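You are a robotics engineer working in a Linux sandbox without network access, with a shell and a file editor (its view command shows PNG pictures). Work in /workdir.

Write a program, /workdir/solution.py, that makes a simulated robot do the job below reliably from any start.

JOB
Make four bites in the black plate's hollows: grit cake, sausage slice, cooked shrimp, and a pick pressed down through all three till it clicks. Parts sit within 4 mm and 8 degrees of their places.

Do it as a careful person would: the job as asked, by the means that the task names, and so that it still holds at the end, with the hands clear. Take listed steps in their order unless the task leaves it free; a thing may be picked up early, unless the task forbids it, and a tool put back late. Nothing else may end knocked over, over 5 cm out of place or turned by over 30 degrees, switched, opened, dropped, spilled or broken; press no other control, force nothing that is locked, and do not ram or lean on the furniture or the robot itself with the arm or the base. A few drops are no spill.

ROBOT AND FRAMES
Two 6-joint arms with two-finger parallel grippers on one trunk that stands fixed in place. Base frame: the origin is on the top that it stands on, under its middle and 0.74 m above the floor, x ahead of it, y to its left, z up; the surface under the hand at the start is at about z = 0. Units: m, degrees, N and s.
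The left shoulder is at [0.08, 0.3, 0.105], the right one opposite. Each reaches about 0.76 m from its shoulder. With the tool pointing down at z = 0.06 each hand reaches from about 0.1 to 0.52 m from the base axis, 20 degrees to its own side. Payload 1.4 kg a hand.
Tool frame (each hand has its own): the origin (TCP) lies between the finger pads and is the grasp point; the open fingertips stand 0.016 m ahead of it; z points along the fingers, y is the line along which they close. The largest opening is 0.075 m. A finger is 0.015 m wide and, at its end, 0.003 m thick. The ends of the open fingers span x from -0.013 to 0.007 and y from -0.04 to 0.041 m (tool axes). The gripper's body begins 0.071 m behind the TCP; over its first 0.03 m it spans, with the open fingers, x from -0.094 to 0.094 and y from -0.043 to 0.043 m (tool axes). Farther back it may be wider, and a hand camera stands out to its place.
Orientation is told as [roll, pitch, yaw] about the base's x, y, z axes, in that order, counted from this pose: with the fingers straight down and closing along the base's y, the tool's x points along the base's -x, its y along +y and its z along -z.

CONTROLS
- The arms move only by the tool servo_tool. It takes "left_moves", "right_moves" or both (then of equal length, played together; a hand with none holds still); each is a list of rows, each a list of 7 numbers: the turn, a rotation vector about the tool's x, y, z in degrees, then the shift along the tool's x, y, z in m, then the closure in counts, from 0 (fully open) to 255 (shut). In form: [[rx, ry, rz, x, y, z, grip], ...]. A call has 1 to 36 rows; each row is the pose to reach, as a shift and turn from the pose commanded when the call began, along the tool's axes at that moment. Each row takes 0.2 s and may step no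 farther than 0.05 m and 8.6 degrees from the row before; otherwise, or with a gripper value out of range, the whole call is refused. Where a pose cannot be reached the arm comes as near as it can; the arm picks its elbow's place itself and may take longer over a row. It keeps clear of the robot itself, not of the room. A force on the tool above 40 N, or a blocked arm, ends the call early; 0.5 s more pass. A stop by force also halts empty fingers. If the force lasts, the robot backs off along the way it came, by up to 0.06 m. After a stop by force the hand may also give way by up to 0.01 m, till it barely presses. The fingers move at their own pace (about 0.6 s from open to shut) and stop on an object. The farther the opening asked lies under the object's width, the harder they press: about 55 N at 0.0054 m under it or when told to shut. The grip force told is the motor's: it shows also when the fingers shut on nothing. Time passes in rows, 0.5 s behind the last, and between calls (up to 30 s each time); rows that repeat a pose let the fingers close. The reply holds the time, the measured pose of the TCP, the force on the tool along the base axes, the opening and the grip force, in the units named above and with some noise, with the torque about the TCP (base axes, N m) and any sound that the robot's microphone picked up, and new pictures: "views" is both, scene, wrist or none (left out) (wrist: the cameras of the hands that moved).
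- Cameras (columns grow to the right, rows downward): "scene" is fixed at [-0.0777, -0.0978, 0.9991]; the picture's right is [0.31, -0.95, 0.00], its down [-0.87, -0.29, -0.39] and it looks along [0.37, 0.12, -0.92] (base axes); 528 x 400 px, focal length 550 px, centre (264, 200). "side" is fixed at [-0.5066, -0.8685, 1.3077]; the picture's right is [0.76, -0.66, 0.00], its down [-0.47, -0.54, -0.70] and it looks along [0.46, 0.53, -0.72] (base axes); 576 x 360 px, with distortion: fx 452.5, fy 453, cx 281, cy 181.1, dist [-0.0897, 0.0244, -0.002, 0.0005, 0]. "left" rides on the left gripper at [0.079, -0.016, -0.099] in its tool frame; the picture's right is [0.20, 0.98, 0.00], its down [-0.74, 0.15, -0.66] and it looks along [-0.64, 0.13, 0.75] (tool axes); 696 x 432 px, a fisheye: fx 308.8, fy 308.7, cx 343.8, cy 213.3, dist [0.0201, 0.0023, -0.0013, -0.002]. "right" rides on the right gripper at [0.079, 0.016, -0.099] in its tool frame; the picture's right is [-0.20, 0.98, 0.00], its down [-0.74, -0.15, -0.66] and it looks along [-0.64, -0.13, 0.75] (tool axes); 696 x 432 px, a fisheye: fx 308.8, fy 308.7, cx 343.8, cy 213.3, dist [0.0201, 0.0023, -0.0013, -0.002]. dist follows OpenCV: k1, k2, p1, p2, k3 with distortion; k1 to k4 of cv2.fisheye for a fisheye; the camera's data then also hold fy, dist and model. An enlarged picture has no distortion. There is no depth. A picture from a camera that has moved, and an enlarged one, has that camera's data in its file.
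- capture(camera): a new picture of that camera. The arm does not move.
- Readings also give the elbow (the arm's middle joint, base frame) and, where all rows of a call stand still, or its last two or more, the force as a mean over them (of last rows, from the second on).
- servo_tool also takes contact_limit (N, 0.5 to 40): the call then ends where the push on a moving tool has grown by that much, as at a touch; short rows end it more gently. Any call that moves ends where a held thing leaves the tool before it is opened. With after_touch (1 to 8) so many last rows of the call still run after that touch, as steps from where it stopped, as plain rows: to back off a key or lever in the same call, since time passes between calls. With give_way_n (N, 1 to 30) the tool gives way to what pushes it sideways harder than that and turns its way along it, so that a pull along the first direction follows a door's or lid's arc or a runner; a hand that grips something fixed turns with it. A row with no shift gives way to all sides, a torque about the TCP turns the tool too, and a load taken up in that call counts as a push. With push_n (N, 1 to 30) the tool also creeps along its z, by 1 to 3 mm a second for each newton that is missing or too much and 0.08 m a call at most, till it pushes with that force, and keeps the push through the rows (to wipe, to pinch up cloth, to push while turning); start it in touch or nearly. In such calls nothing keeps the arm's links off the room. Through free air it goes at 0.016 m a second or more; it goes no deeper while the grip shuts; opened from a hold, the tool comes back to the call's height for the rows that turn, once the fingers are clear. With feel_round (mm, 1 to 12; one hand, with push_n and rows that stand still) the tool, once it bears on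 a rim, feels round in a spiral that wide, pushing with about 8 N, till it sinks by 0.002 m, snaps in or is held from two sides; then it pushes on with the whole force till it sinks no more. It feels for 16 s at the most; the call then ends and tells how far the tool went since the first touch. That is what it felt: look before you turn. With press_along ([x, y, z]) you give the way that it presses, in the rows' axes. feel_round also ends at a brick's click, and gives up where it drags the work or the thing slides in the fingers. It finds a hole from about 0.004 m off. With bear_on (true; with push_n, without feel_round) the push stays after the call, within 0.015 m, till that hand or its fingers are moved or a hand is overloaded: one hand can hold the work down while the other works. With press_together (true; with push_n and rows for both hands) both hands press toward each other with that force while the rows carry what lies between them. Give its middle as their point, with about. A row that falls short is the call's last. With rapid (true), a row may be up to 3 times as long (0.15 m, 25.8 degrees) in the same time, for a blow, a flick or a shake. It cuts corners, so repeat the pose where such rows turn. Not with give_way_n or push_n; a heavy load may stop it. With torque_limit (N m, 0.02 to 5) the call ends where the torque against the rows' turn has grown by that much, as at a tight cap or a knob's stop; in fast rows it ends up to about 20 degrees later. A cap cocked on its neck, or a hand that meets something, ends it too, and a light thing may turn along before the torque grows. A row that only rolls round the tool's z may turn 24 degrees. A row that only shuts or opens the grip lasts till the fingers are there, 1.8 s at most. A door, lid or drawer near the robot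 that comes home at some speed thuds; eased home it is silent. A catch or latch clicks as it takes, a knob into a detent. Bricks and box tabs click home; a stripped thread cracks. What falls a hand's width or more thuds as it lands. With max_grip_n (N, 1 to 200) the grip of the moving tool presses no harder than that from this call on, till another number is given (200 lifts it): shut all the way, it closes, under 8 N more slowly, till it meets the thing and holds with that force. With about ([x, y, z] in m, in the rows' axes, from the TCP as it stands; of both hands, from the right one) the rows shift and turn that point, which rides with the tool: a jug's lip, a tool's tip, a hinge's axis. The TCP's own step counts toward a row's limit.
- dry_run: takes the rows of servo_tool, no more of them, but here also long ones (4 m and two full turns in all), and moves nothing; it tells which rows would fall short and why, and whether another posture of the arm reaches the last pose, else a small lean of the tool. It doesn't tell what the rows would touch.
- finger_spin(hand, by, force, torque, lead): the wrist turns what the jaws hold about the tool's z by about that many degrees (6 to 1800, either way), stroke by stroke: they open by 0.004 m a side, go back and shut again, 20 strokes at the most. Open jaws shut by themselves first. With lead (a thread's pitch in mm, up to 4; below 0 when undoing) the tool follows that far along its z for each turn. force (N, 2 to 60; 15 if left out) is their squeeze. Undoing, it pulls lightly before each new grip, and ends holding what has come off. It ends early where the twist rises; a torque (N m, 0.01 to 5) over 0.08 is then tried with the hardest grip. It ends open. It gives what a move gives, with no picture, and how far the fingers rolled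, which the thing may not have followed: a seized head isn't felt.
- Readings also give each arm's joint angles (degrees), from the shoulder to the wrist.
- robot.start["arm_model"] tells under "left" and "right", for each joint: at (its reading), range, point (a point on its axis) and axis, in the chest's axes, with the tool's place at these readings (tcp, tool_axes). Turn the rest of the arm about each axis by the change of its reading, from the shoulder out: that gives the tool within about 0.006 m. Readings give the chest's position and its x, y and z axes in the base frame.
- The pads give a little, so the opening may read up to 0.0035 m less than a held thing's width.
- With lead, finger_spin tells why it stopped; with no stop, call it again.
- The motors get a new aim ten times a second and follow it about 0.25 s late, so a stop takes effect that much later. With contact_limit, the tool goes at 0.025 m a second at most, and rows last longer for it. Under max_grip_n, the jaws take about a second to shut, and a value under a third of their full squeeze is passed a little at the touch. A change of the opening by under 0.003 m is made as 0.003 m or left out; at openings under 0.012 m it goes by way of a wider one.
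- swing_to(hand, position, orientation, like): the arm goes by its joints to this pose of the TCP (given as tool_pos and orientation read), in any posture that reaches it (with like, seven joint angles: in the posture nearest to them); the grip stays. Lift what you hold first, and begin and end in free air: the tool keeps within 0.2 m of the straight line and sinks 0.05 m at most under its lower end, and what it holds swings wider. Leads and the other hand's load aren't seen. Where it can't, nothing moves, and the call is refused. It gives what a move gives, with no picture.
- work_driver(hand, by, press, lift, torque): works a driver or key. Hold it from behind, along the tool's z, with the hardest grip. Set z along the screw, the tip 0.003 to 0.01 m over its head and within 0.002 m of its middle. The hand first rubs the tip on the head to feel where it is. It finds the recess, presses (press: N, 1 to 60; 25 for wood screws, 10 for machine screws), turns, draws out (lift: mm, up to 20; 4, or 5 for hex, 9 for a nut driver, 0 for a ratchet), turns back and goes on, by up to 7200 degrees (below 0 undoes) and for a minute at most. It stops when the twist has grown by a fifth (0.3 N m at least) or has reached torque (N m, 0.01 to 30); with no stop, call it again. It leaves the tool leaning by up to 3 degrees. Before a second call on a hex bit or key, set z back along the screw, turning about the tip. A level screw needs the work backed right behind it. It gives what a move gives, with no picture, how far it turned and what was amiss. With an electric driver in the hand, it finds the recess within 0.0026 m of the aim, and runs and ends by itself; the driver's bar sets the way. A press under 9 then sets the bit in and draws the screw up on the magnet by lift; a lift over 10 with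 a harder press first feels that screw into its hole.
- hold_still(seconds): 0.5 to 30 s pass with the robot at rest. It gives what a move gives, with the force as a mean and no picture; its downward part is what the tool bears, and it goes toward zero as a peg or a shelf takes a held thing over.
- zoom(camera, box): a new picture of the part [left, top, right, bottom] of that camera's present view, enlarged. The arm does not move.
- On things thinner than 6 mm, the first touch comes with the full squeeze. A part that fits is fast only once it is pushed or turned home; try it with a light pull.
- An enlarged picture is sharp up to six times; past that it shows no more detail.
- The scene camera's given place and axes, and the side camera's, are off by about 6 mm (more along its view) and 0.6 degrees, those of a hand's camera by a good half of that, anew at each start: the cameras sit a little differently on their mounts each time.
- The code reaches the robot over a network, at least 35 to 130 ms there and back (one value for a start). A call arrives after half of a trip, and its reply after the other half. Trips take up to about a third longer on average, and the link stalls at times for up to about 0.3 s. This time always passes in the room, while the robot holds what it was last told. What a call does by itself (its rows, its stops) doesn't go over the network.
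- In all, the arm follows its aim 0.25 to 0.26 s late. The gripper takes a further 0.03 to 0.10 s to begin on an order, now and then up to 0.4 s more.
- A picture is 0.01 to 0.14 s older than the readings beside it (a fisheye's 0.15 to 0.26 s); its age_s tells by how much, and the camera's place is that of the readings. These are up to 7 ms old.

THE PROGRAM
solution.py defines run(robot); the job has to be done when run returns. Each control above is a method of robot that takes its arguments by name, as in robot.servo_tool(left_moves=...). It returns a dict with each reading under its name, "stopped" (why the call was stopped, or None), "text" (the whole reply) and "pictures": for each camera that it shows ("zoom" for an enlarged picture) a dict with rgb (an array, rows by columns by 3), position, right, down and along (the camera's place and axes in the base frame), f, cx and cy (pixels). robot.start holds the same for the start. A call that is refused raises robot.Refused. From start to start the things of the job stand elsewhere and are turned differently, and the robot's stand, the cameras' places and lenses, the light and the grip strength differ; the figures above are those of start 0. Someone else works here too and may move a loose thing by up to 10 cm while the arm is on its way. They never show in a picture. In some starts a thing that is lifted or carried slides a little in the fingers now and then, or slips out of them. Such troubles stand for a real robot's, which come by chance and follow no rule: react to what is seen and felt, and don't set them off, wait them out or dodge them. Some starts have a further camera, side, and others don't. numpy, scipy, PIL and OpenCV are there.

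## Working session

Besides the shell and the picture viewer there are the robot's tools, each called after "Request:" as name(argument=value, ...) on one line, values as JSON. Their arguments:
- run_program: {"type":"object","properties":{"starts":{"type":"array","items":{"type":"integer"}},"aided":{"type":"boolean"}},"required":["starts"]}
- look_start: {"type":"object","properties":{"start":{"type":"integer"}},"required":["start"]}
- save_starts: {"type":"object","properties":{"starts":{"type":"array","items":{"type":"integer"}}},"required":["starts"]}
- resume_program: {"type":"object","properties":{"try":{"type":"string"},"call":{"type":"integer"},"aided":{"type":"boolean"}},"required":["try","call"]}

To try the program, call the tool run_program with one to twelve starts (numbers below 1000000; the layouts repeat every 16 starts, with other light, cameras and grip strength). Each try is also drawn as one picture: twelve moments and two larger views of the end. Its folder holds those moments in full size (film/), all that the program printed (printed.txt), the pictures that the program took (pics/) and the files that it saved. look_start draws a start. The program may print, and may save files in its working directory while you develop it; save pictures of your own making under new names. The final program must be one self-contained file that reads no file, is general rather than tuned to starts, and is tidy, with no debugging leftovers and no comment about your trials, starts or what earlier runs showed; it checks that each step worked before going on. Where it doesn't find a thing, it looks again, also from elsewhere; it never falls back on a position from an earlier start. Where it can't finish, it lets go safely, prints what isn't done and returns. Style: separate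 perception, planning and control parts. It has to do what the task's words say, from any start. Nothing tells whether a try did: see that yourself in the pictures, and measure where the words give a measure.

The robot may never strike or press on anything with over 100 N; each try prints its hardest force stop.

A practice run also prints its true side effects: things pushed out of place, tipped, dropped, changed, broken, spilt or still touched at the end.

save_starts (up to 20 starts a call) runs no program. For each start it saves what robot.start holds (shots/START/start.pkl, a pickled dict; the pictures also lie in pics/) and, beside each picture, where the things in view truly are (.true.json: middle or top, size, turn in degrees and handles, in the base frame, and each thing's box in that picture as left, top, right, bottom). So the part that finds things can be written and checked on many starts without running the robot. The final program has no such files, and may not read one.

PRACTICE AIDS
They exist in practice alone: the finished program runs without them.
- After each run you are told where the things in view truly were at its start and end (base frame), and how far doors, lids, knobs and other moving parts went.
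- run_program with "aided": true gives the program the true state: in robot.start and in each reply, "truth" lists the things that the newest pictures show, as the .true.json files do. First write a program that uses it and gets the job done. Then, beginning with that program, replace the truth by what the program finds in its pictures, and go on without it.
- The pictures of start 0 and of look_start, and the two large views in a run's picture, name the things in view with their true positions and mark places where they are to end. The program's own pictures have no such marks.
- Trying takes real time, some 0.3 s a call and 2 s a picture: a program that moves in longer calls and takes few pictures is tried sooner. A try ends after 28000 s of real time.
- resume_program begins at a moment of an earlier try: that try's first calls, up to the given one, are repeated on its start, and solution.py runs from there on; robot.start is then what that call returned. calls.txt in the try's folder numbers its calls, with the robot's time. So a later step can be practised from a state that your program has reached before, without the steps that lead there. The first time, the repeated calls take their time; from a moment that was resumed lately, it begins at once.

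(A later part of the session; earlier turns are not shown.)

```bash
cd /workdir && wc -l src/* && cat dev/build.sh && cat src/d1_arm.py
```

```text
   47 src/a2_things.py
  111 src/a_geometry.py
  112 src/b0_shapes.py
  133 src/b1_view.py
   74 src/b2_find.py
   68 src/b3_fit.py
   57 src/b4_calibrate.py
   46 src/b5_measure.py
   97 src/c1_kinematics.py
  148 src/c2_room.py
  132 src/c3_world.py
  137 src/c4_moves.py
  239 src/d1_arm.py
  416 src/d2_job.py
 1817 total
#!/bin/bash
# usage: build.sh [tail files]
cd /workdir; cat src/a_geometry.py src/a2_things.py src/b1_view.py src/b0_shapes.py src/b[2-9]*.py src/c*.py src/d*.py "$@" > ${OUT:-solution.py}


# ========================================================================================= control

BACKLASH = np.array([0.16, 0.04, 0.01, 0.03, 0.07, 0.04]) * DEG
FRICTION_LAG = np.array([0.24, 0.53, 0.55, 0.55, 0.48, 0.38]) * DEG + BACKLASH
STIFFNESS = np.array([80, 150, 70, 40, 20, 10])
RUN_UPS = np.array(list(itertools.product(*[[-1.9, -1.2, -0.7, 0.7, 1.2, 1.9]] * 5, [0.8]))) * DEG
ROW_SHIFT, ROW_TURN, MOST_ROWS = 0.04, 7 * DEG, 36
SHUT = 255
FIRM_GRIP, LIGHT_TOUCH = 2.5, 1.2  # in N
FOOD_STIFFNESS = 2400  # in N/m
HAND_BOX = [194, 4, 494, 304]  # the part of a hand's picture with the fingertips and what lies under them


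class Setback(Exception):
    """A step did not go as planned; a fresh look may mend it."""


class NoWay(Setback):
    """A move could not be made, but nothing has been upset; another choice may do."""


def closure_for(opening):
    return int(np.clip(np.round((1 - opening / FULL_OPENING) * SHUT), 0, SHUT))


class Arm:
    """Moves one arm by its joints, making up for their friction."""

    def __init__(self, robot, name):
        self.robot, self.name = robot, name
        self.kinematics = Kinematics(robot.start["arm_model"][name], robot.start["chest position"])
        self.way = np.zeros(6)  # that each joint last moved
        self.snapped = self.calibrated = False
        self.note(robot.start)
        self.mount = inverse(self.kinematics.forward(self.angles)) @ camera_pose(robot.start["pictures"][name])
        self.aim = None
        self.closure = 0
        self.lag = np.array([-FRICTION_LAG, FRICTION_LAG])

    def note(self, reply):
        axes = Rotation.from_euler("xyz", reply[f"{self.name}_orientation"], degrees=True).as_matrix() @ FINGERS_DOWN
        self.angles = self.kinematics.inverse(frame(reply[f"{self.name}_tool_pos"], axes)) - BACKLASH * self.way
        self.opening = reply[f"{self.name}_opening"]
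        self.squeeze = reply[f"{self.name}_grasp_force"]
        self.snapped |= any(sound in str(reply.get("heard")) for sound in ("snap", "click"))

    @property
    def tool(self):
        return self.kinematics.tool(self.angles)

    def take_aim(self):
        """Rows count from the commanded pose, which is unknown at the start and after a stop."""
        angles = np.clip(self.angles, self.kinematics.low + 2 * DEG, self.kinematics.high - 2 * DEG)
        pose = self.kinematics.forward(angles)
        orientation = Rotation.from_matrix(pose[:3, :3] @ FINGERS_DOWN).as_euler("xyz", degrees=True)
        try:
            self.note(self.robot.swing_to(hand=self.name, position=origin(pose).tolist(), orientation=orientation.tolist()))
        except self.robot.Refused:
            self.note(self.robot.hold_still(seconds=0.5))
        self.aim = angles

    def rows(self, aims):
        steps = inverse(self.kinematics.forward(self.aim)) @ self.kinematics.forward(aims)
        poses = np.hstack([unwound(turn_vector(steps)) / DEG, origin(steps)])
        return {f"{self.name}_moves": [[*pose, self.closure] for pose in poses.tolist()]}

    def first_barred(self, postures):
        """The index of the first of these postures that the robot would not let the arm reach, if any."""
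        if self.aim is None:
            self.take_aim()
        try:
            short = re.search(r"fall short: row (\d+)", self.robot.dry_run(**self.rows(postures))["text"])
        except self.robot.Refused:
            return 0
        return int(short[1]) - 1 if short else None

    def barred_leg(self, route):
        each = MOST_ROWS // (len(route) - 1)
        index = self.first_barred(np.vstack([np.linspace(*leg, each + 1)[1:] for leg in zip(route, route[1:])]))
        return None if index is None else index // each

    def may_go(self, tools):
        """Whether the robot lets the arm go to these poses, and a little nearer to its body."""
        out, across = self.kinematics.bearings(self.angles[0])
        postures = self.kinematics.solve(np.array([shifted(tool, 0.004 * way) for tool in tools for way in (-out, across, -across)]))
        postures = postures[self.kinematics.margin(postures) > 2 * DEG]
        return len(postures) > 0 and self.first_barred(postures) is None

    def send(self, aims, **options):
        """One row for each posture, and more where the step is too long for one."""
        aims = np.clip([self.aim, *aims], self.kinematics.low + 1.5 * DEG, self.kinematics.high - 1.5 * DEG)
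        counts = 1 + (self.effort(aims) / 1.15).astype(int)
        aims = np.vstack([np.linspace(first, second, count + 1)[1:] for first, second, count in zip(aims, aims[1:], counts)])
        for batch in np.array_split(aims, 1 + (len(aims) - 1) // MOST_ROWS):
            try:
                reply = self.robot.servo_tool(**self.rows(batch), **options)
            except self.robot.Refused as refusal:
                self.aim = None
                raise Setback(f"the {self.name} arm's move was refused: {refusal}")
            self.note(reply)
            self.aim = batch[-1]
            if reply["stopped"] or "out of reach" in reply["text"]:
                self.aim = None
                raise Setback(f"the {self.name} arm stopped: {reply['stopped'] or 'out of reach'}")

    def effort(self, path):
        """How many rows each step of a path is worth."""
        poses = self.kinematics.forward(path)
        steps = difference(poses[1:], poses[:-1])
        return np.max([np.linalg.norm(steps[:, :3], axis=1) / ROW_SHIFT, np.linalg.norm(steps[:, 3:], axis=1) / ROW_TURN,
                       abs(np.diff(path, axis=0)).max(1) / ROW_TURN], axis=0)

    def follow(self, path, still=0.12 * DEG):
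        """Goes through postures; each joint that moves is led by its lag in that direction."""
        if self.aim is None:
            self.take_aim()
        aims, last = [self.aim], self.angles
        for angles in path:
            moving = (abs(angles - last) > still) | (np.sign(angles - last) == self.way)
            self.way, last = np.where(moving, np.sign(angles - last), self.way), np.where(moving, angles, last)
            aims.append(np.where(moving, angles + np.where(self.way > 0, self.lag[1], self.lag[0]), aims[-1]))
        self.send(aims[1:] + aims[-1:])

    def travel(self, route):
        """Along straight lines in the joints, gathering and losing speed gently."""
        fine = np.vstack([np.linspace(first, second, 40) for first, second in zip([self.angles, *route[1:-1]], route[1:])])
        marks = np.r_[0, np.cumsum(self.effort(fine) + 1e-9)]
        count = int(marks[-1]) + 3
        speeds = np.minimum(np.minimum(np.arange(1, count + 1), np.arange(count, 0, -1)), 3)
        stops = np.cumsum([*speeds, 0, 0]) / speeds.sum() * marks[-1]
        self.follow(np.column_stack([np.interp(stops, marks, column) for column in fine.T]))

    def line(self, tool, step):
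        """Postures on the straight way to a pose of the tool."""
        change = difference(tool, self.tool)
        count = 1 + int(max(np.linalg.norm(change[:3]) / step, np.linalg.norm(change[3:]) / (3 * DEG)))
        path = self.kinematics.solve(nudged(self.tool, np.outer(np.arange(1, count + 1) / count, change)))
        if self.kinematics.margin(path).min() < 0:
            raise Setback(f"the {self.name} arm cannot reach there")
        return path

    def slide(self, tool, step=0.012):
        self.follow(self.line(tool, step))

    def rise(self, height, slope=0.0):
        """Up as far as the arm can, and away from the shoulder by slope."""
        way = UP + slope * self.kinematics.bearings(self.angles[0])[0]
        path = self.kinematics.solve(shifted(self.tool, np.outer(np.linspace(0, height, 2 + int(height / 0.008))[1:], way)))
        self.follow(path[np.logical_and.accumulate((self.kinematics.margin(path) > 2 * DEG) & (path[:, 2] > 10 * DEG))])

    def withdraw(self, height):
        """Up out of the work to this height; outward as well where the way straight up is barred."""
        for slope in (0, 0.4, 1.0):
            with contextlib.suppress(Setback):
                return self.rise(max(height - origin(self.tool)[2], 0.005), slope)

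    def settle(self, tool, point=(0, 0, 0), sideways=0.0007, upright=0.0015, tries=7, blocked=0.005):
        """Brings a point of the tool to its place from above with all joints sliding, which repeats well.

        Returns the miss. It does not try again where the tool stays higher than blocked.
        """
        goal, spot = self.line(tool, 1.0)[-1], frame(point)
        motion = difference(self.kinematics.tool(goal + 1e-5 * np.eye(6)) @ spot, self.kinematics.tool(goal) @ spot).T / 1e-5
        moves = RUN_UPS @ motion[:3].T
        run_up = RUN_UPS[np.argmin(np.linalg.norm(moves[:, :2], axis=1) + 0.3 * abs(moves[:, 2] - 0.007))]
        weights = 1 / np.array([0.0003] * 3 + [0.3 * DEG] * 3)
        gain = np.linalg.pinv(np.vstack([motion * weights[:, None], np.eye(6) / (0.15 * DEG)]))[:, :6] * weights
        sides = (run_up < 0).astype(int), np.arange(6)
        for _ in range(tries):
            lead_in = self.line(self.kinematics.tool(goal + run_up), 0.015)
            self.follow([*lead_in, *(goal + np.outer([1, 0.6, 0.3, 0.1, 0], run_up))])
            miss = difference(tool @ spot, self.tool @ spot)
            if miss[2] < -blocked:
                break
            self.lag[sides] = np.clip(self.lag[sides] + 0.5 * gain @ miss, *np.sort(np.outer([0, 2.2], -np.sign(run_up) * FRICTION_LAG), axis=0))
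            if np.linalg.norm(miss[:2]) < sideways and abs(miss[2]) < upright:
                break
        return miss

    def press(self, tool, forces):
        """Presses straight down from this pose, harder step by step, until something clicks. Tells whether it did."""
        drift = np.zeros(6)
        for force in forces:
            drift[2] = difference(self.tool, tool)[2] - 0.001
            angles = self.kinematics.solve(nudged(tool, drift))
            torques = -force * self.kinematics.jacobian(angles)[2]
            aim = angles + torques / STIFFNESS + np.clip(torques / 0.5, -1, 1) * FRICTION_LAG
            self.send(self.aim + np.outer([1 / 3, 2 / 3, 1, 1, 1], aim - self.aim))
            if self.snapped:
                break
            drift += [0.6, 0.6, 0, 0.4, 0.4, 0.4] * difference(tool, self.tool)
        self.send(np.linspace(self.aim, self.angles, 4)[1:])
        return self.snapped

    def snapshot(self):
        return Snapshot(self.robot.zoom(camera=self.name, box=HAND_BOX)["pictures"]["zoom"], self.angles, self.opening)

    def look(self):
        return hand_view(self.snapshot(), self.kinematics, self.mount)

    def rest(self, rows, **options):
        if self.aim is None:
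            self.take_aim()
        self.send(np.tile(self.aim, (rows, 1)), **options)

    def open(self, opening):
        if self.closure != closure_for(opening):
            self.closure = closure_for(opening)
            self.rest(3)

    def open_exactly(self, opening):
        """The fingers end where they are told only after opening by a step or more."""
        if self.opening > opening - 1.2 * GRIP_STEP and abs(self.opening - opening) > 0.0004:
            self.open(opening - 2 * GRIP_STEP)
        self.open(opening)

    def shut(self, force):
        """Closes the fingers and tells how hard they press. A mere touch is not kept up, for they would take a further step."""
        self.closure = SHUT
        self.rest(6, max_grip_n=force)
        if self.squeeze < LIGHT_TOUCH:
            return self.squeeze
        return np.mean([self.squeeze, self.robot.hold_still(seconds=0.5)[f"{self.name}_grasp_force"]])

    def grasp(self, kind):
        """Closes on a part, and anew from a better start while the hold is too light."""
        squeeze = self.shut(kind.force)
        for _ in range(5):
            if squeeze < FIRM_GRIP:
                self.open(min(self.opening + squeeze / FOOD_STIFFNESS, 1.04 * kind.width) + RUN_IN)
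                squeeze = self.shut(kind.force)

    def holds(self, kind):
        return 0.8 < self.opening / kind.width < 1.05

    def is_empty(self, kind):
        return self.opening < 0.3 * kind.width
```

```bash
cd /workdir && cat src/a2_things.py && cat src/c4_moves.py
```

```text
@dataclass(frozen=True)
class Kind:
    name: str
    radius: float
    height: float
    seat: float  # the height of its underside in a finished bite
    width: float  # the opening at which the fingers touch it
    force: float  # at which the fingers stop closing, in N
    clearance: float  # of the fingertips over its underside
    lift: float  # how far it goes straight up and down
    lean: float  # of the hand, where there is a choice


CAKE = Kind("grit cake", 0.026, 0.020, 0.007, 0.0495, 3.0, 0.006, 0.045, 5 * DEG)
SAUSAGE = Kind("sausage slice", 0.021, 0.010, 0.027, 0.041, 1.0, 0.0025, 0.045, 5 * DEG)
SHRIMP = Kind("shrimp", 0.022, 0.015, 0.037, 0.0405, 1.0, 0.002, 0.045, 5 * DEG)
PICK = Kind("pick", 0.007, 0.078, 0.011, 0.013, 40.0, 0.059, 0.056, 15 * DEG)
KINDS = (CAKE, SAUSAGE, SHRIMP, PICK)

# The recipe card's steps: which part goes into which hollows, counted from the left.
STEPS = [(CAKE, (0, 1, 2, 3)), *[(kind, hollows) for hollows in ((0,), (1, 2, 3)) for kind in KINDS[1:]]]
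SHRIMP_MIDDLE, SHRIMP_WIDTH = np.array([0.0008, 0.0019, 0]), 0.041  # between fingers that just touch it
SHRIMP_TURN = 119 * DEG  # of its open side from the plate's x, as the card draws it

PLATE_SIZE = np.array([0.324, 0.092, 0.012])
PLATE_CORNER = 0.0203
HOLLOWS = np.array([[x, 0, 0] for x in (-0.117, -0.039, 0.039, 0.117)])  # the plate's x points to the robot's right
HOLLOW_RADIUS = 0.0295
HOLE_RADIUS = 0.0033
TRAY_FLOOR, HOLDER_FLOOR = 0.004, 0.005
STANDS = {SHRIMP: (0.05, 0.0), PICK: (0.032, 0.03)}  # radius and height of the piece of tray or holder under one part
PICK_HEAD = 0.069  # its middle, from the tip
CARD_WIDTH, CARD_LENGTH, CARD_LEAN = 0.42, 0.297, 32 * DEG
WALL_BEHIND_CARD = 0.19

FULL_OPENING = 0.075
FINGERS_DOWN = np.diag([-1.0, 1.0, -1.0])
PAD_POINT = np.array([-0.001, 0, 0.012])  # in tool axes; it meets a held part's axis


@dataclass(eq=False)
class Part:
    kind: Kind
    pose: np.ndarray
    score: float = 0.0


# The hand leans about the line along which it closes; in tight spots that line is canted a little as well.
LEANS, CANTS = DEG * np.transpose([(lean, 0) for lean in (-35, -28, -20, -10, 0, 7, 15, 22, 29, 35, 40, 44, 48)]
                                  + [(lean, cant) for lean in (-35, 39, 44) for cant in (-6, 6)])
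SPINS = np.arange(0, 360, 5) * DEG
SHRIMP_PINCH = 65 * DEG  # the line along which it is closed on best
# The fingers close in steps until they pass their force limit. From RUN_IN outside a part, the last step holds it without a dent.
GRIP_STEP, RUN_IN = 0.003, 0.0078
PLAY_TO_TAKE, PLAY_TO_LEAVE = RUN_IN + 3 * GRIP_STEP, 0.0105  # of the open fingers
MOST_DROP = 0.0025  # how high over its place a part may be let go
NO_WAY = 100.0

# An arm takes a part with the tool at grip, in the part's frame; it goes to a hollow, or first to a spot on the table.
Move = namedtuple("Move", "cost arm part grip hollow spot")


@functools.cache
def grips(kind):
    """The tool's poses on a part, for each lean and spin."""
    axes = turn(np.outer(SPINS, UP)) @ (turn(np.outer(CANTS, [1, 0, 0])) @ turn(np.outer(-LEANS, [0, 1, 0])))[:, None] @ FINGERS_DOWN
    lowest = (axes @ (FINGER * [1, 0, 1] - PAD_POINT).T)[..., 2, :].min(-1) - abs(CANTS[:, None]) * kind.width / 4
    return frame(np.multiply.outer(kind.clearance - lowest, UP) - axes @ PAD_POINT + SHRIMP_MIDDLE * (kind is SHRIMP), axes)


@functools.cache
def grip_costs(kind):
    costs = ((LEANS[:, None] - kind.lean) / (30 * DEG)) ** 2 + (CANTS[:, None] / (4 * DEG)) ** 2 + 0 * SPINS
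    if kind is PICK:
        costs[(CANTS != 0) | (LEANS > 36 * DEG)] = np.inf
    if kind is SHRIMP:
        askew = abs(wrap(2 * (SPINS + 90 * DEG - SHRIMP_PINCH))) / 2
        costs += np.where(askew < 26 * DEG, (askew / (25 * DEG)) ** 2, np.inf)
    return costs


def hover(tool, kind):
    """Above this pose of the tool, and so far on that the camera sees past a held part; a steeply leaning hand stays back."""
    ahead = unit(np.cross(tool[..., :3, 1], UP))
    lean = np.sum(ahead * tool[..., :3, 2], -1, keepdims=True)
    height = kind.lift - np.interp(lean, [0.5, 1], [0, 0.03])
    return shifted(tool, height * UP + np.interp(lean, [-1, 0.2, 0.5, 1], [0.072, 0, 0, -0.08]) * ahead)


def posture_costs(space, tools, kind, play, leeway=0.0):
    """What it costs to have the hand at these poses and above them: nearness to things and to the arm's limits."""
    total = 0
    for poses, leeway in ((tools, leeway), (hover(tools, kind), 2 * DEG)):
        angles = space.kinematics.solve(poses).reshape(-1, 6)
        room, cost = space.rate(angles, kind.width + play)
        ease = np.minimum(space.kinematics.margin(angles) + leeway, 0.6 * np.nan_to_num(angles[:, 2] - 5 * DEG))
        cost += np.clip(1 - ease / (15 * DEG), 0, None) ** 2 + 0.5 * angles[:, 4] ** 2 + 0.02 * angles[:, 5] ** 2
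        for other in space.shunned:
            nearness = np.sum((angles - other) ** 2, 1)
            cost += 1 / (1 + nearness / (15 * DEG) ** 2) + 3 * np.exp(-nearness / (7 * DEG) ** 2)
        total = total + np.where((room > LEAST_ROOM) & (ease > 5 * DEG), cost, np.inf)
    return total.reshape(tools.shape[:-2])


def best_grip(kind, taking, leaving):
    """The cheapest grip that serves at both ends, and its cost. A round part may be left at any spin."""
    costs = grip_costs(kind) + taking + (leaving if kind is SHRIMP else leaving.min(1, keepdims=True))
    return min(costs.min(), NO_WAY), grips(kind)[np.unravel_index(costs.argmin(), costs.shape)]


def choose_move(world, arms, parts, lacking, hollows, busy):
    """The next of these parts for one of these hollows, chosen so that all the lacking ones can be served."""
    kind, strays = parts[0].kind, [part for part in parts if world.on_plate(part)]
    moves = {}
    for arm in arms:
        space = world.space(arm.kinematics, *strays[:1])
        leaving = [posture_costs(space, world.goal(kind, hollow) @ grips(kind), kind, PLAY_TO_LEAVE) for hollow in lacking]
        for row, part in enumerate(parts):
            taking = posture_costs(world.space(arm.kinematics, part), part.pose @ grips(kind), kind, PLAY_TO_TAKE)
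            for column, hollow in enumerate(lacking):
                cost, grip = best_grip(kind, taking, leaving[column])
                if (row, column) not in moves or cost < moves[row, column].cost:
                    moves[row, column] = Move(cost, arm, part, grip, hollow, None)
    costs = np.array([moves[pair].cost for pair in sorted(moves)]).reshape(len(parts), len(lacking))
    paired = [moves[pair] for pair in zip(*linear_sum_assignment(costs))]
    return min((move for move in paired if move.hollow in hollows), default=None,
               key=lambda move: move.cost + (move.arm is not busy))


def choose_relay(world, arms, part, hollow):
    """The best move to a free spot from which the part can go on to its hollow."""
    kind, best = part.kind, Move(NO_WAY, None, part, None, None, None)
    spaces = [world.space(arm.kinematics, part) for arm in arms]

    def tables(pose, play):
        return [posture_costs(space, pose @ grips(kind), kind, play) for space in spaces]

    taking, leaving = tables(part.pose, PLAY_TO_TAKE), tables(world.goal(kind, hollow), PLAY_TO_LEAVE)
    for spot in world.spots * (kind is not PICK) + [origin(part.pose)] * (not world.on_plate(part)):
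        between = tables(level(spot), PLAY_TO_TAKE)
        for steps in range(0, len(SPINS), 4 if kind is SHRIMP else len(SPINS)):
            turned = np.roll(between, -steps, axis=2)
            onward = min(best_grip(kind, *ends)[0] for ends in zip(turned, leaving))
            for arm, *ends in zip(arms, taking, turned):
                cost, grip = best_grip(kind, *ends)
                if cost + onward < best.cost:
                    best = Move(cost + onward, arm, part, grip, None, level(spot, SPINS[steps]))
    return best


def choose_release(space, kind, goal, in_hand):
    """The spin of the goal that suits the arm best, if the part is round, and its cost."""
    spins = level([0, 0, 0], SPINS[:1] if kind is SHRIMP else SPINS)
    costs = posture_costs(space, shifted(goal, MOST_DROP * UP) @ spins @ inverse(in_hand), kind, PLAY_TO_LEAVE, 2 * DEG)
    return spins[costs.argmin()], costs.min()


def load_balls(kind, in_hand):
    """Balls that stand in for a held part."""
    radius = min(kind.radius, kind.height / 2)
    heights = np.linspace(radius, kind.height - radius, int(np.ceil(kind.height / radius / 2)))
    centres = np.unique(np.vstack([ring(kind.radius - radius, height, 8) for height in heights]), axis=0)
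    return [[*centre, radius, 0.012] for centre in apply(in_hand, centres)]


def calibration_postures(space, plate, count=7):
    """Postures, as unlike each other as may be, from which the hand's camera sees much of the plate."""
    kinematics, chance = space.kinematics, np.random.default_rng(0)
    along, distance, lean, side, spin = chance.uniform(
        [-0.12, 0.08, -10 * DEG, -20 * DEG, -90 * DEG], [0.12, 0.16, 30 * DEG, 20 * DEG, 90 * DEG], (400, 5)).T
    points = apply(plate, np.outer(along, [1, 0, 0]) + PLATE_SIZE[2] * UP)
    azimuth = np.arctan2(*(points - kinematics.base).T[1::-1])
    axes = Rotation.from_euler("ZYX", np.column_stack([azimuth, -lean, side])).as_matrix() @ turn(np.outer(spin, UP)) @ FINGERS_DOWN
    postures = kinematics.solve(frame(points - distance[:, None] * axes[:, :, 2], axes))
    postures = postures[(space.rate(postures, FULL_OPENING)[0] > 1) & (postures[:, 2] > 25 * DEG)]
    if len(postures) < count:
        return postures
    scaled = postures / postures.std(0)
    chosen = [np.linalg.norm(scaled - scaled.mean(0), axis=1).argmin()]
    while len(chosen) < count:
        chosen.append(np.linalg.norm(scaled[:, None] - scaled[chosen], axis=2).min(1).argmax())
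    return postures[sorted(chosen, key=lambda index: postures[index, 5])]
```

```bash
cd /workdir && cat src/d2_job.py
```

```text
LOOKOUT_AZIMUTHS = np.array([40, -20, -80, 145, 100]) * DEG
FLAT = np.array([1, 1, 0, 0, 0, 1])
MOST_SETBACKS = 14
MOST_ATTEMPTS = 4  # to place a part before it is put back and taken anew


class Job:
    """Surveys the table and moves the parts one by one, checking each."""

    def __init__(self, robot):
        self.robot = robot
        self.arms = [Arm(robot, name) for name in ("right", "left")]
        self.world = World([arm.kinematics for arm in self.arms])
        self.scene_pose = camera_pose(robot.start["pictures"]["scene"])
        self.busy = None  # the arm that is not parked
        self.last_goal = None  # an arm and the posture that it was sent to
        self.move, self.in_hand = None, None  # of the part that is held
        self.came_from, self.attempts = None, 0
        self.phantoms = []  # parts that were not there when the hand came
        self.maybes = []  # doubtful finds since the last survey

    # ------------------------------------------------------------------ getting about

    def go(self, arm, posture, slack=0.003):
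        """Takes an arm to a posture, with the other one parked."""
        if self.busy is not arm:
            self.park()
        load = load_balls(self.move.part.kind, self.in_hand) if self.move and self.move.arm is arm else ()
        self.last_goal = arm, posture
        route = plan_route(self.world.space(arm.kinematics, slack=slack), arm.angles, posture, arm.opening, load, arm.barred_leg)
        if route is None:
            raise NoWay(f"the {arm.name} arm has no free way")
        self.busy = arm
        arm.travel(route)

    def park(self):
        if self.busy:
            self.go(self.busy, parked(self.busy.kinematics))
            self.busy = None

    def shun(self):
        if self.last_goal:
            arm, posture = self.last_goal
            self.world.shunned[arm.kinematics].append(posture)

    def fold_arms(self):
        """Parks the arms before anything is known of the table: up first, then aside."""
        for arm in self.arms:
            kinematics = arm.kinematics
            folded = np.r_[arm.angles[0], parked(kinematics)[1:4], arm.angles[4:]]
            arm.travel([arm.angles, *raised(kinematics, arm.angles, 0.07), folded, parked(kinematics)])

    # ------------------------------------------------------------------ looking

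    def scene_view(self):
        return View(self.robot.capture(camera="scene")["pictures"]["scene"], self.scene_pose)

    def close_up(self, camera, whole, part):
        point = apply(part.pose, part.kind.height * UP)
        middle, half = whole.project(point), max(0.06 * whole.scale(point), 50)
        box = np.clip([middle - half, middle + half], 0, whole.rgb.shape[1::-1]).astype(int).ravel().tolist()
        return View(self.robot.zoom(camera=camera, box=box)["pictures"]["zoom"], whole.pose)

    def locate_plate(self, view):
        """The first time, the plate's size also tells how high the scene camera is."""
        first = self.world.plate is None
        guess = find_plate(TopView(view, PLATE_SIZE[2]))[0]
        fit = refine(view, PLATE_OUTLINE, guess, spread(0.01, 0.01 if first else 0.0001, 0.01, 3), (5, 4, 3, 2))
        if fit.support < SURE:
            raise Setback("the plate is not to be seen")
        self.world.move_plate(level(origin(fit.pose) * [1, 1, 0], heading(fit.pose)))
        view.pose = self.scene_pose = shifted(self.scene_pose, -origin(fit.pose) * UP)

    def locate_card(self, top):
        fit = refine(top.view, CARD_SHAPE, find_card(top)[0], spread(0.02, 0.0001, 0.01, 3), (10, 8, 6, 4, 3))
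        if fit.support < SURE:
            raise Setback("the recipe card is not to be seen")
        self.world.card = fit.pose

    def locate_part(self, view, part, reach, most_turn=24):
        """Measures a loose part; anew if it may lie at another height than was expected."""
        def measure(part, reach, most_turn):
            seen = measure_part(view, part, reach, 0.0002 if self.world.on_plate(part) else 0.001, most_turn)
            return seen, seen if part.kind is PICK else Part(part.kind, self.world.laid(seen, origin(view.pose)), seen.score)

        seen, laid = measure(part, reach, most_turn)
        if abs(origin(laid.pose)[2] - origin(part.pose)[2]) < 0.002:
            return laid
        _, again = measure(laid, 0.006, 8)
        return again if again.score > seen.score - 0.1 else seen

    def add_parts(self, camera, whole, table):
        """Adds the loose parts that a view shows, each confirmed in a close-up. What fell may also lie on a bite."""
        world = self.world
        candidates = [(part, 0.008) for part in find_parts(whole.without(solids(world.loose + world.placed()), 1), table)]
        candidates += [(Part(kind, world.site(hollow) @ level(KINDS[len(bite)].seat * UP)), 0.045, 180)
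                       for hollow, bite in enumerate(world.bites) if bite for kind in KINDS[len(bite):-1]]
        for candidate, *reach in candidates:
            if world.short_of(candidate.kind) and not is_among(candidate, world.loose) and whole.shows(origin(candidate.pose)):
                part = self.locate_part(self.close_up(camera, whole, candidate), candidate, *reach)
                if not is_among(part, world.loose):
                    (world.loose if part.score > VERY_SURE and not is_among(part, self.phantoms) else self.maybes).append(part)

    def add_if_short(self, parts):
        for part in parts:
            if self.world.short_of(part.kind) and not is_among(part, self.world.loose):
                self.world.loose.append(part)

    def review_bite(self, whole, hollow):
        """Strikes off the parts of a bite that no longer show there, unless something covers them."""
        world = self.world
        for part in reversed(world.stack(hollow)):
            if not world.in_sight(part, origin(whole.pose)) or any(apart(part.pose, stray.pose) < 0.04 for stray in world.strays()):
                break
            if measure_part(self.close_up("scene", whole, part), part, 0.004, 0.0002).score > SURE:
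                break
            world.bites[hollow].pop()

    def survey(self):
        """Finds everything afresh with the arms parked. Parts that do not show are taken to lie where they did."""
        self.park()
        world, view = self.world, self.scene_view()
        self.locate_plate(view)
        top = TopView(view, 0.0)
        self.locate_card(top)
        earlier, world.loose, self.maybes = world.loose, world.strays(), []
        self.add_parts("scene", view, top.table)
        placed = len(world.placed())
        for hollow in range(len(HOLLOWS)):
            self.review_bite(view, hollow)
        if len(world.placed()) < placed:
            self.add_parts("scene", view, top.table)
        self.add_if_short(earlier)
        world.map_table([top, TopView(View(self.robot.start["pictures"]["scene"], self.scene_pose), 0.0)])

    def search_further(self):
        """While parts are missing, each arm swings round to uncover the table and to look for itself.

        If that does not help, the likeliest of the doubtful finds are taken on trust.
        """
        for arm, azimuth in itertools.product(self.arms, LOOKOUT_AZIMUTHS):
            if not any(self.world.short_of(kind) for kind in KINDS):
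                break
            try:
                self.go(arm, lookout(arm.kinematics, azimuth))
            except NoWay:
                continue
            whole = Snapshot(self.robot.capture(camera=arm.name)["pictures"][arm.name], arm.angles, arm.opening)
            self.add_parts("scene", self.scene_view(), None)
            self.add_parts(arm.name, hand_view(whole, arm.kinematics, arm.mount), None)
        doubts = {part: 0.1 * sum(is_among(part, [other]) for other in self.phantoms) - part.score for part in self.maybes}
        self.add_if_short(part for part in sorted(doubts, key=doubts.get) if part.score > 0.8 * SURE)

    def calibrate_arm(self, arm):
        """Finds an arm's errors from its views of the plate, and ties it to the scene camera there."""
        kinematics, plate, snapshots = arm.kinematics, self.world.plate, []
        arm.open(FULL_OPENING)
        for posture in calibration_postures(self.world.space(kinematics, slack=0.02), plate):
            with contextlib.suppress(NoWay):
                self.go(arm, posture, 0.02)
                snapshots.append(arm.snapshot())
        self.park()
        self.locate_plate(self.scene_view())
        if len(snapshots) < 4 or apart(plate, self.world.plate) > 0.003:
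            raise Setback("the plate was not seen often enough in one place")
        mount, support = find_mount(snapshots, arm.mount)
        mount, seen, misfits = calibrate(snapshots, kinematics, mount, plate, 0.012)
        if support < SURE or np.sum(misfits < 6) < len(misfits) - 1:
            kinematics.set_errors(USUAL_ERRORS[:6], USUAL_ERRORS[6:12])
            raise Setback(f"the {arm.name} hand's views of the plate do not agree")
        arm.mount, arm.calibrated, kinematics.stand = mount, True, plate @ inverse(seen) @ kinematics.stand

    def align(self, view):
        """Puts the plate where a hand's view shows it."""
        world = self.world
        fit = measure_plate(view.without(solids(world.loose + world.placed()), 8), world.plate)
        if fit.support < SURE or apart(fit.pose, world.plate) > 0.01:
            raise Setback("the plate is not where it was")
        world.move_plate(level(origin(fit.pose), heading(fit.pose)))

    def find_again(self, arm, part, reach):
        """Measures a loose part under the hand. Returns how far off it was."""
        view = arm.look()
        if self.world.on_plate(part):
            self.align(view)
        seen = self.locate_part(view, part, reach)
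        if seen.score < SURE:
            self.world.loose.remove(part)
            self.phantoms.append(part)
            raise Setback(f"a {part.kind.name} is no longer where it was")
        miss, part.pose = difference(seen.pose, part.pose), seen.pose
        return miss

    # ------------------------------------------------------------------ taking

    def choose(self, kind, hollows):
        """The next move towards this step. What lies astray on the plate comes first."""
        world, strays = self.world, self.world.strays()
        parts = strays[:1] or [part for part in world.loose if part.kind is kind]
        if not parts:
            raise Setback(f"no {kind.name} is to be found")
        lacking = world.lacking(parts[0].kind)[:len(parts)]
        if strays:
            lacking = [min(hollows, key=lambda hollow: apart(world.site(hollow), parts[0].pose))]
        move = choose_move(world, self.arms, parts, lacking, hollows, self.busy)
        if move.cost >= NO_WAY or move.part.kind is not kind or len(strays) > 1:
            move = choose_relay(world, self.arms, move.part, move.hollow)
        if move.cost >= NO_WAY:
            raise Setback(f"a {move.part.kind.name} lies out of reach")
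        return move

    def sight(self, move):
        """Brings the open hand over the part and looks. Tells whether the part lies as planned for."""
        arm, part, kind = move.arm, move.part, move.part.kind
        if self.busy is not arm:
            self.park()
        arm.open_exactly(kind.width + PLAY_TO_TAKE)
        self.go(arm, arm.kinematics.solve(hover(part.pose @ move.grip, kind)))
        miss = self.find_again(arm, part, 0.02)
        return np.linalg.norm(miss[:2]) < 0.009 and abs(miss[5]) < 10 * DEG

    def take(self, move):
        arm, part, kind = move.arm, move.part, move.part.kind
        tool = shifted(part.pose @ move.grip, 0.0007 * self.world.on_plate(part) * UP)
        if not arm.may_go([shifted(tool, kind.lift * UP), tool]):
            raise NoWay(f"the {arm.name} arm would meet the robot's body")
        for height, within in ((0.005, 0.002), (0, 0.001)):
            miss = arm.settle(shifted(tool, height * UP), PAD_POINT, within, within)
            if np.linalg.norm(miss[:3]) > 0.004:
                raise Setback(f"the fingers did not get round a {kind.name}")
        arm.grasp(kind)
        if not arm.holds(kind):
            arm.open(kind.width + PLAY_TO_TAKE)
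            raise Setback(f"the fingers did not close on a {kind.name}")
        self.world.loose.remove(part)
        self.world.retakes[kind, move.hollow] += self.world.on_plate(part)
        off_middle = (origin(inverse(arm.tool) @ part.pose) - origin(inverse(move.grip)))[1]
        self.move, self.in_hand = move, frame([0, -off_middle, 0]) @ inverse(arm.tool) @ part.pose
        self.came_from, self.attempts, tool = part.pose, 0, arm.tool
        arm.rise(kind.lift)
        self.check_load()
        if kind is PICK:
            self.came_from = level([*origin(tool @ self.in_hand)[:2], origin(part.pose)[2]])

    def check_load(self):
        """Measures how the held part sits in the fingers, and returns the rest of that view."""
        arm, kind = self.move.arm, self.move.part.kind
        if arm.is_empty(kind):
            raise Setback(f"the {kind.name} has left the fingers")
        view = arm.look()
        held = measure_held(view, Part(kind, arm.tool @ self.in_hand), arm.tool, arm.opening)
        if arm.holds(kind) and held.score > 0.8 * SURE:
            self.in_hand = inverse(arm.tool) @ held.pose
        elif self.move.spot is not self.came_from:
            self.turn_back()
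            raise NoWay(f"the {kind.name} sits askew in the fingers")
        return view.without(solids([held]), 5)

    def turn_back(self):
        """The held part is to go back to where it came from."""
        self.move = self.move._replace(hollow=None, spot=self.came_from)

    # ------------------------------------------------------------------ placing

    def target(self):
        move = self.move
        return move.spot if move.hollow is None else self.world.goal(move.part.kind, move.hollow)

    def check_bite(self, view, hollow):
        """The top part of a bite must still sit well; else it has to be placed anew."""
        for part in self.world.stack(hollow)[-1:]:
            seen = measure_part(view, part, 0.012, 0.0002)
            if seen.score < SURE:
                self.world.bites[hollow].pop()
                raise Setback(f"the {part.kind.name} of bite {hollow + 1} is not to be seen")
            if apart(seen.pose, part.pose) > 0.003 or abs(wrap(heading(seen.pose) - heading(part.pose))) > 10 * DEG:
                self.world.bites[hollow].pop()
                self.world.loose.append(seen)
                if not self.world.accept(seen, hollow):
                    self.turn_back()
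                    raise NoWay(f"the {part.kind.name} of bite {hollow + 1} has moved")
            else:
                self.world.bites[hollow][-1].pose = inverse(self.world.site(hollow)) @ nudged(part.pose, difference(seen.pose, part.pose) * FLAT / 2)

    def bring(self):
        """Carries the held part over its target and looks at both. Returns the pose for the part."""
        arm, kind = self.move.arm, self.move.part.kind
        spin, cost = choose_release(self.world.space(arm.kinematics), kind, self.target(), self.in_hand)
        if np.isinf(cost) and self.move.spot is not self.came_from:
            self.turn_back()
            raise NoWay(f"the {kind.name} cannot be left as it is held")
        self.go(arm, arm.kinematics.solve(hover(self.target() @ spin @ inverse(self.in_hand), kind)))
        view = self.check_load()
        if self.move.hollow is not None:
            self.align(view)
            self.check_bite(view, self.move.hollow)
        return self.target() @ spin

    def set_down(self, arm, tool):
        """Brings the part just over its place. It must not be pressed on, or the hand would sink as the fingers open."""
        def lower_to(height, *tolerances):
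            return height - arm.settle(shifted(tool, height * UP), origin(self.in_hand), *tolerances)[2]

        reached = lower_to(0.007)
        if reached < 0.011:
            reached = lower_to(0.0012, 0.0009, 0.003, 5)
        elif self.move.hollow is not None:
            raise Setback(f"something lies under the {self.move.part.kind.name}")
        if reached > 0.0026:
            lower_to(reached + 0.001, 0.0009, 0.003, 5)

    def thread(self, arm, tool):
        """Leads the pick's tip through the shrimp's curl and down the holes. Tells whether it went in."""
        for height, tries in ((0.046, 7), (0.03, 7), (0.021, 1)):
            miss = arm.settle(shifted(tool, height * UP), origin(self.in_hand), tries=tries)
            if np.linalg.norm(miss[:2]) > 0.0025 or miss[2] < -0.0035:
                return False
        for height, leeway in ((0.01, 0.004), (0.005, 0.005)):
            arm.slide(shifted(tool, height * UP), 0.004)
            if difference(arm.tool, tool)[2] > height + leeway:
                return False
        return True

    def set_pick(self, arm, tool):
        """Stands the pick in the holder, or presses it home in a bite."""
        arm.snapped = False
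        if not self.thread(arm, tool) or (self.move.hollow is not None and not arm.press(tool, range(3, 31, 3))):
            arm.rise(PICK.lift - difference(arm.tool, tool)[2])
            raise NoWay("the pick did not go home")

    def place(self):
        """Leaves the held part at its target. It counts for a bite if it is then seen to sit well."""
        self.attempts += 1
        if self.attempts > MOST_ATTEMPTS:
            self.turn_back()
        arm, kind, hollow = self.move.arm, self.move.part.kind, self.move.hollow
        part = Part(kind, self.bring())
        tool = part.pose @ inverse(self.in_hand)
        (self.set_pick if kind is PICK else self.set_down)(arm, tool)
        self.move = None
        self.world.loose.append(part)
        if kind is PICK and hollow is not None:
            self.world.accept(part, hollow)
        arm.open(max(arm.opening + 0.002, kind.width) + PLAY_TO_LEAVE)
        arm.rise(kind.lift)
        arm.slide(hover(tool, kind))
        if part in self.world.loose:
            self.find_again(arm, part, 0.012)
            if hollow is not None:
                self.world.accept(part, hollow)

    # ------------------------------------------------------------------ the whole

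    def get_clear(self):
        """Lifts the hand out of the work, and puts back what it still holds."""
        if self.busy:
            self.busy.withdraw(min(origin(self.busy.kinematics.tool(self.last_goal[1]))[2], 0.14))
        if self.move and self.move.arm.is_empty(self.move.part.kind):
            self.move = None
        if self.move:
            self.turn_back()
            self.place()

    def take_stock(self):
        """Gets clear of the work and finds out how things stand."""
        if self.world.plate is None:
            self.fold_arms()
        self.get_clear()
        self.survey()
        for arm in self.arms:
            if not arm.calibrated:
                self.calibrate_arm(arm)
        self.search_further()

    def build(self):
        for _ in range(3 * len(KINDS) * len(HOLLOWS)):
            try:
                if self.move:
                    self.place()
                elif step := self.world.next_step():
                    move = self.choose(*step)
                    if self.sight(move) and not (move.hollow is not None and self.world.accept(move.part, move.hollow)):
                        self.take(move)
                else:
                    return
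            except NoWay:
                self.shun()

    def work(self):
        """Builds until a survey finds all four bites whole."""
        for _ in range(MOST_SETBACKS):
            try:
                self.take_stock()
                if not self.world.next_step():
                    return
                self.build()
            except Setback as setback:
                print(f"Setback: {setback}.")
                self.shun()
        for _ in range(MOST_ATTEMPTS):
            with contextlib.suppress(Setback):
                self.get_clear()
                return self.park()

    def report(self):
        for hollow, bite in enumerate(self.world.bites):
            lacks = ", ".join(kind.name for kind in KINDS[len(bite):])
            print(f"Bite {hollow + 1}:", f"not done, it lacks: {lacks}." if lacks else "done.")


def run(robot):
    job = Job(robot)
    job.work()
    job.report()
```

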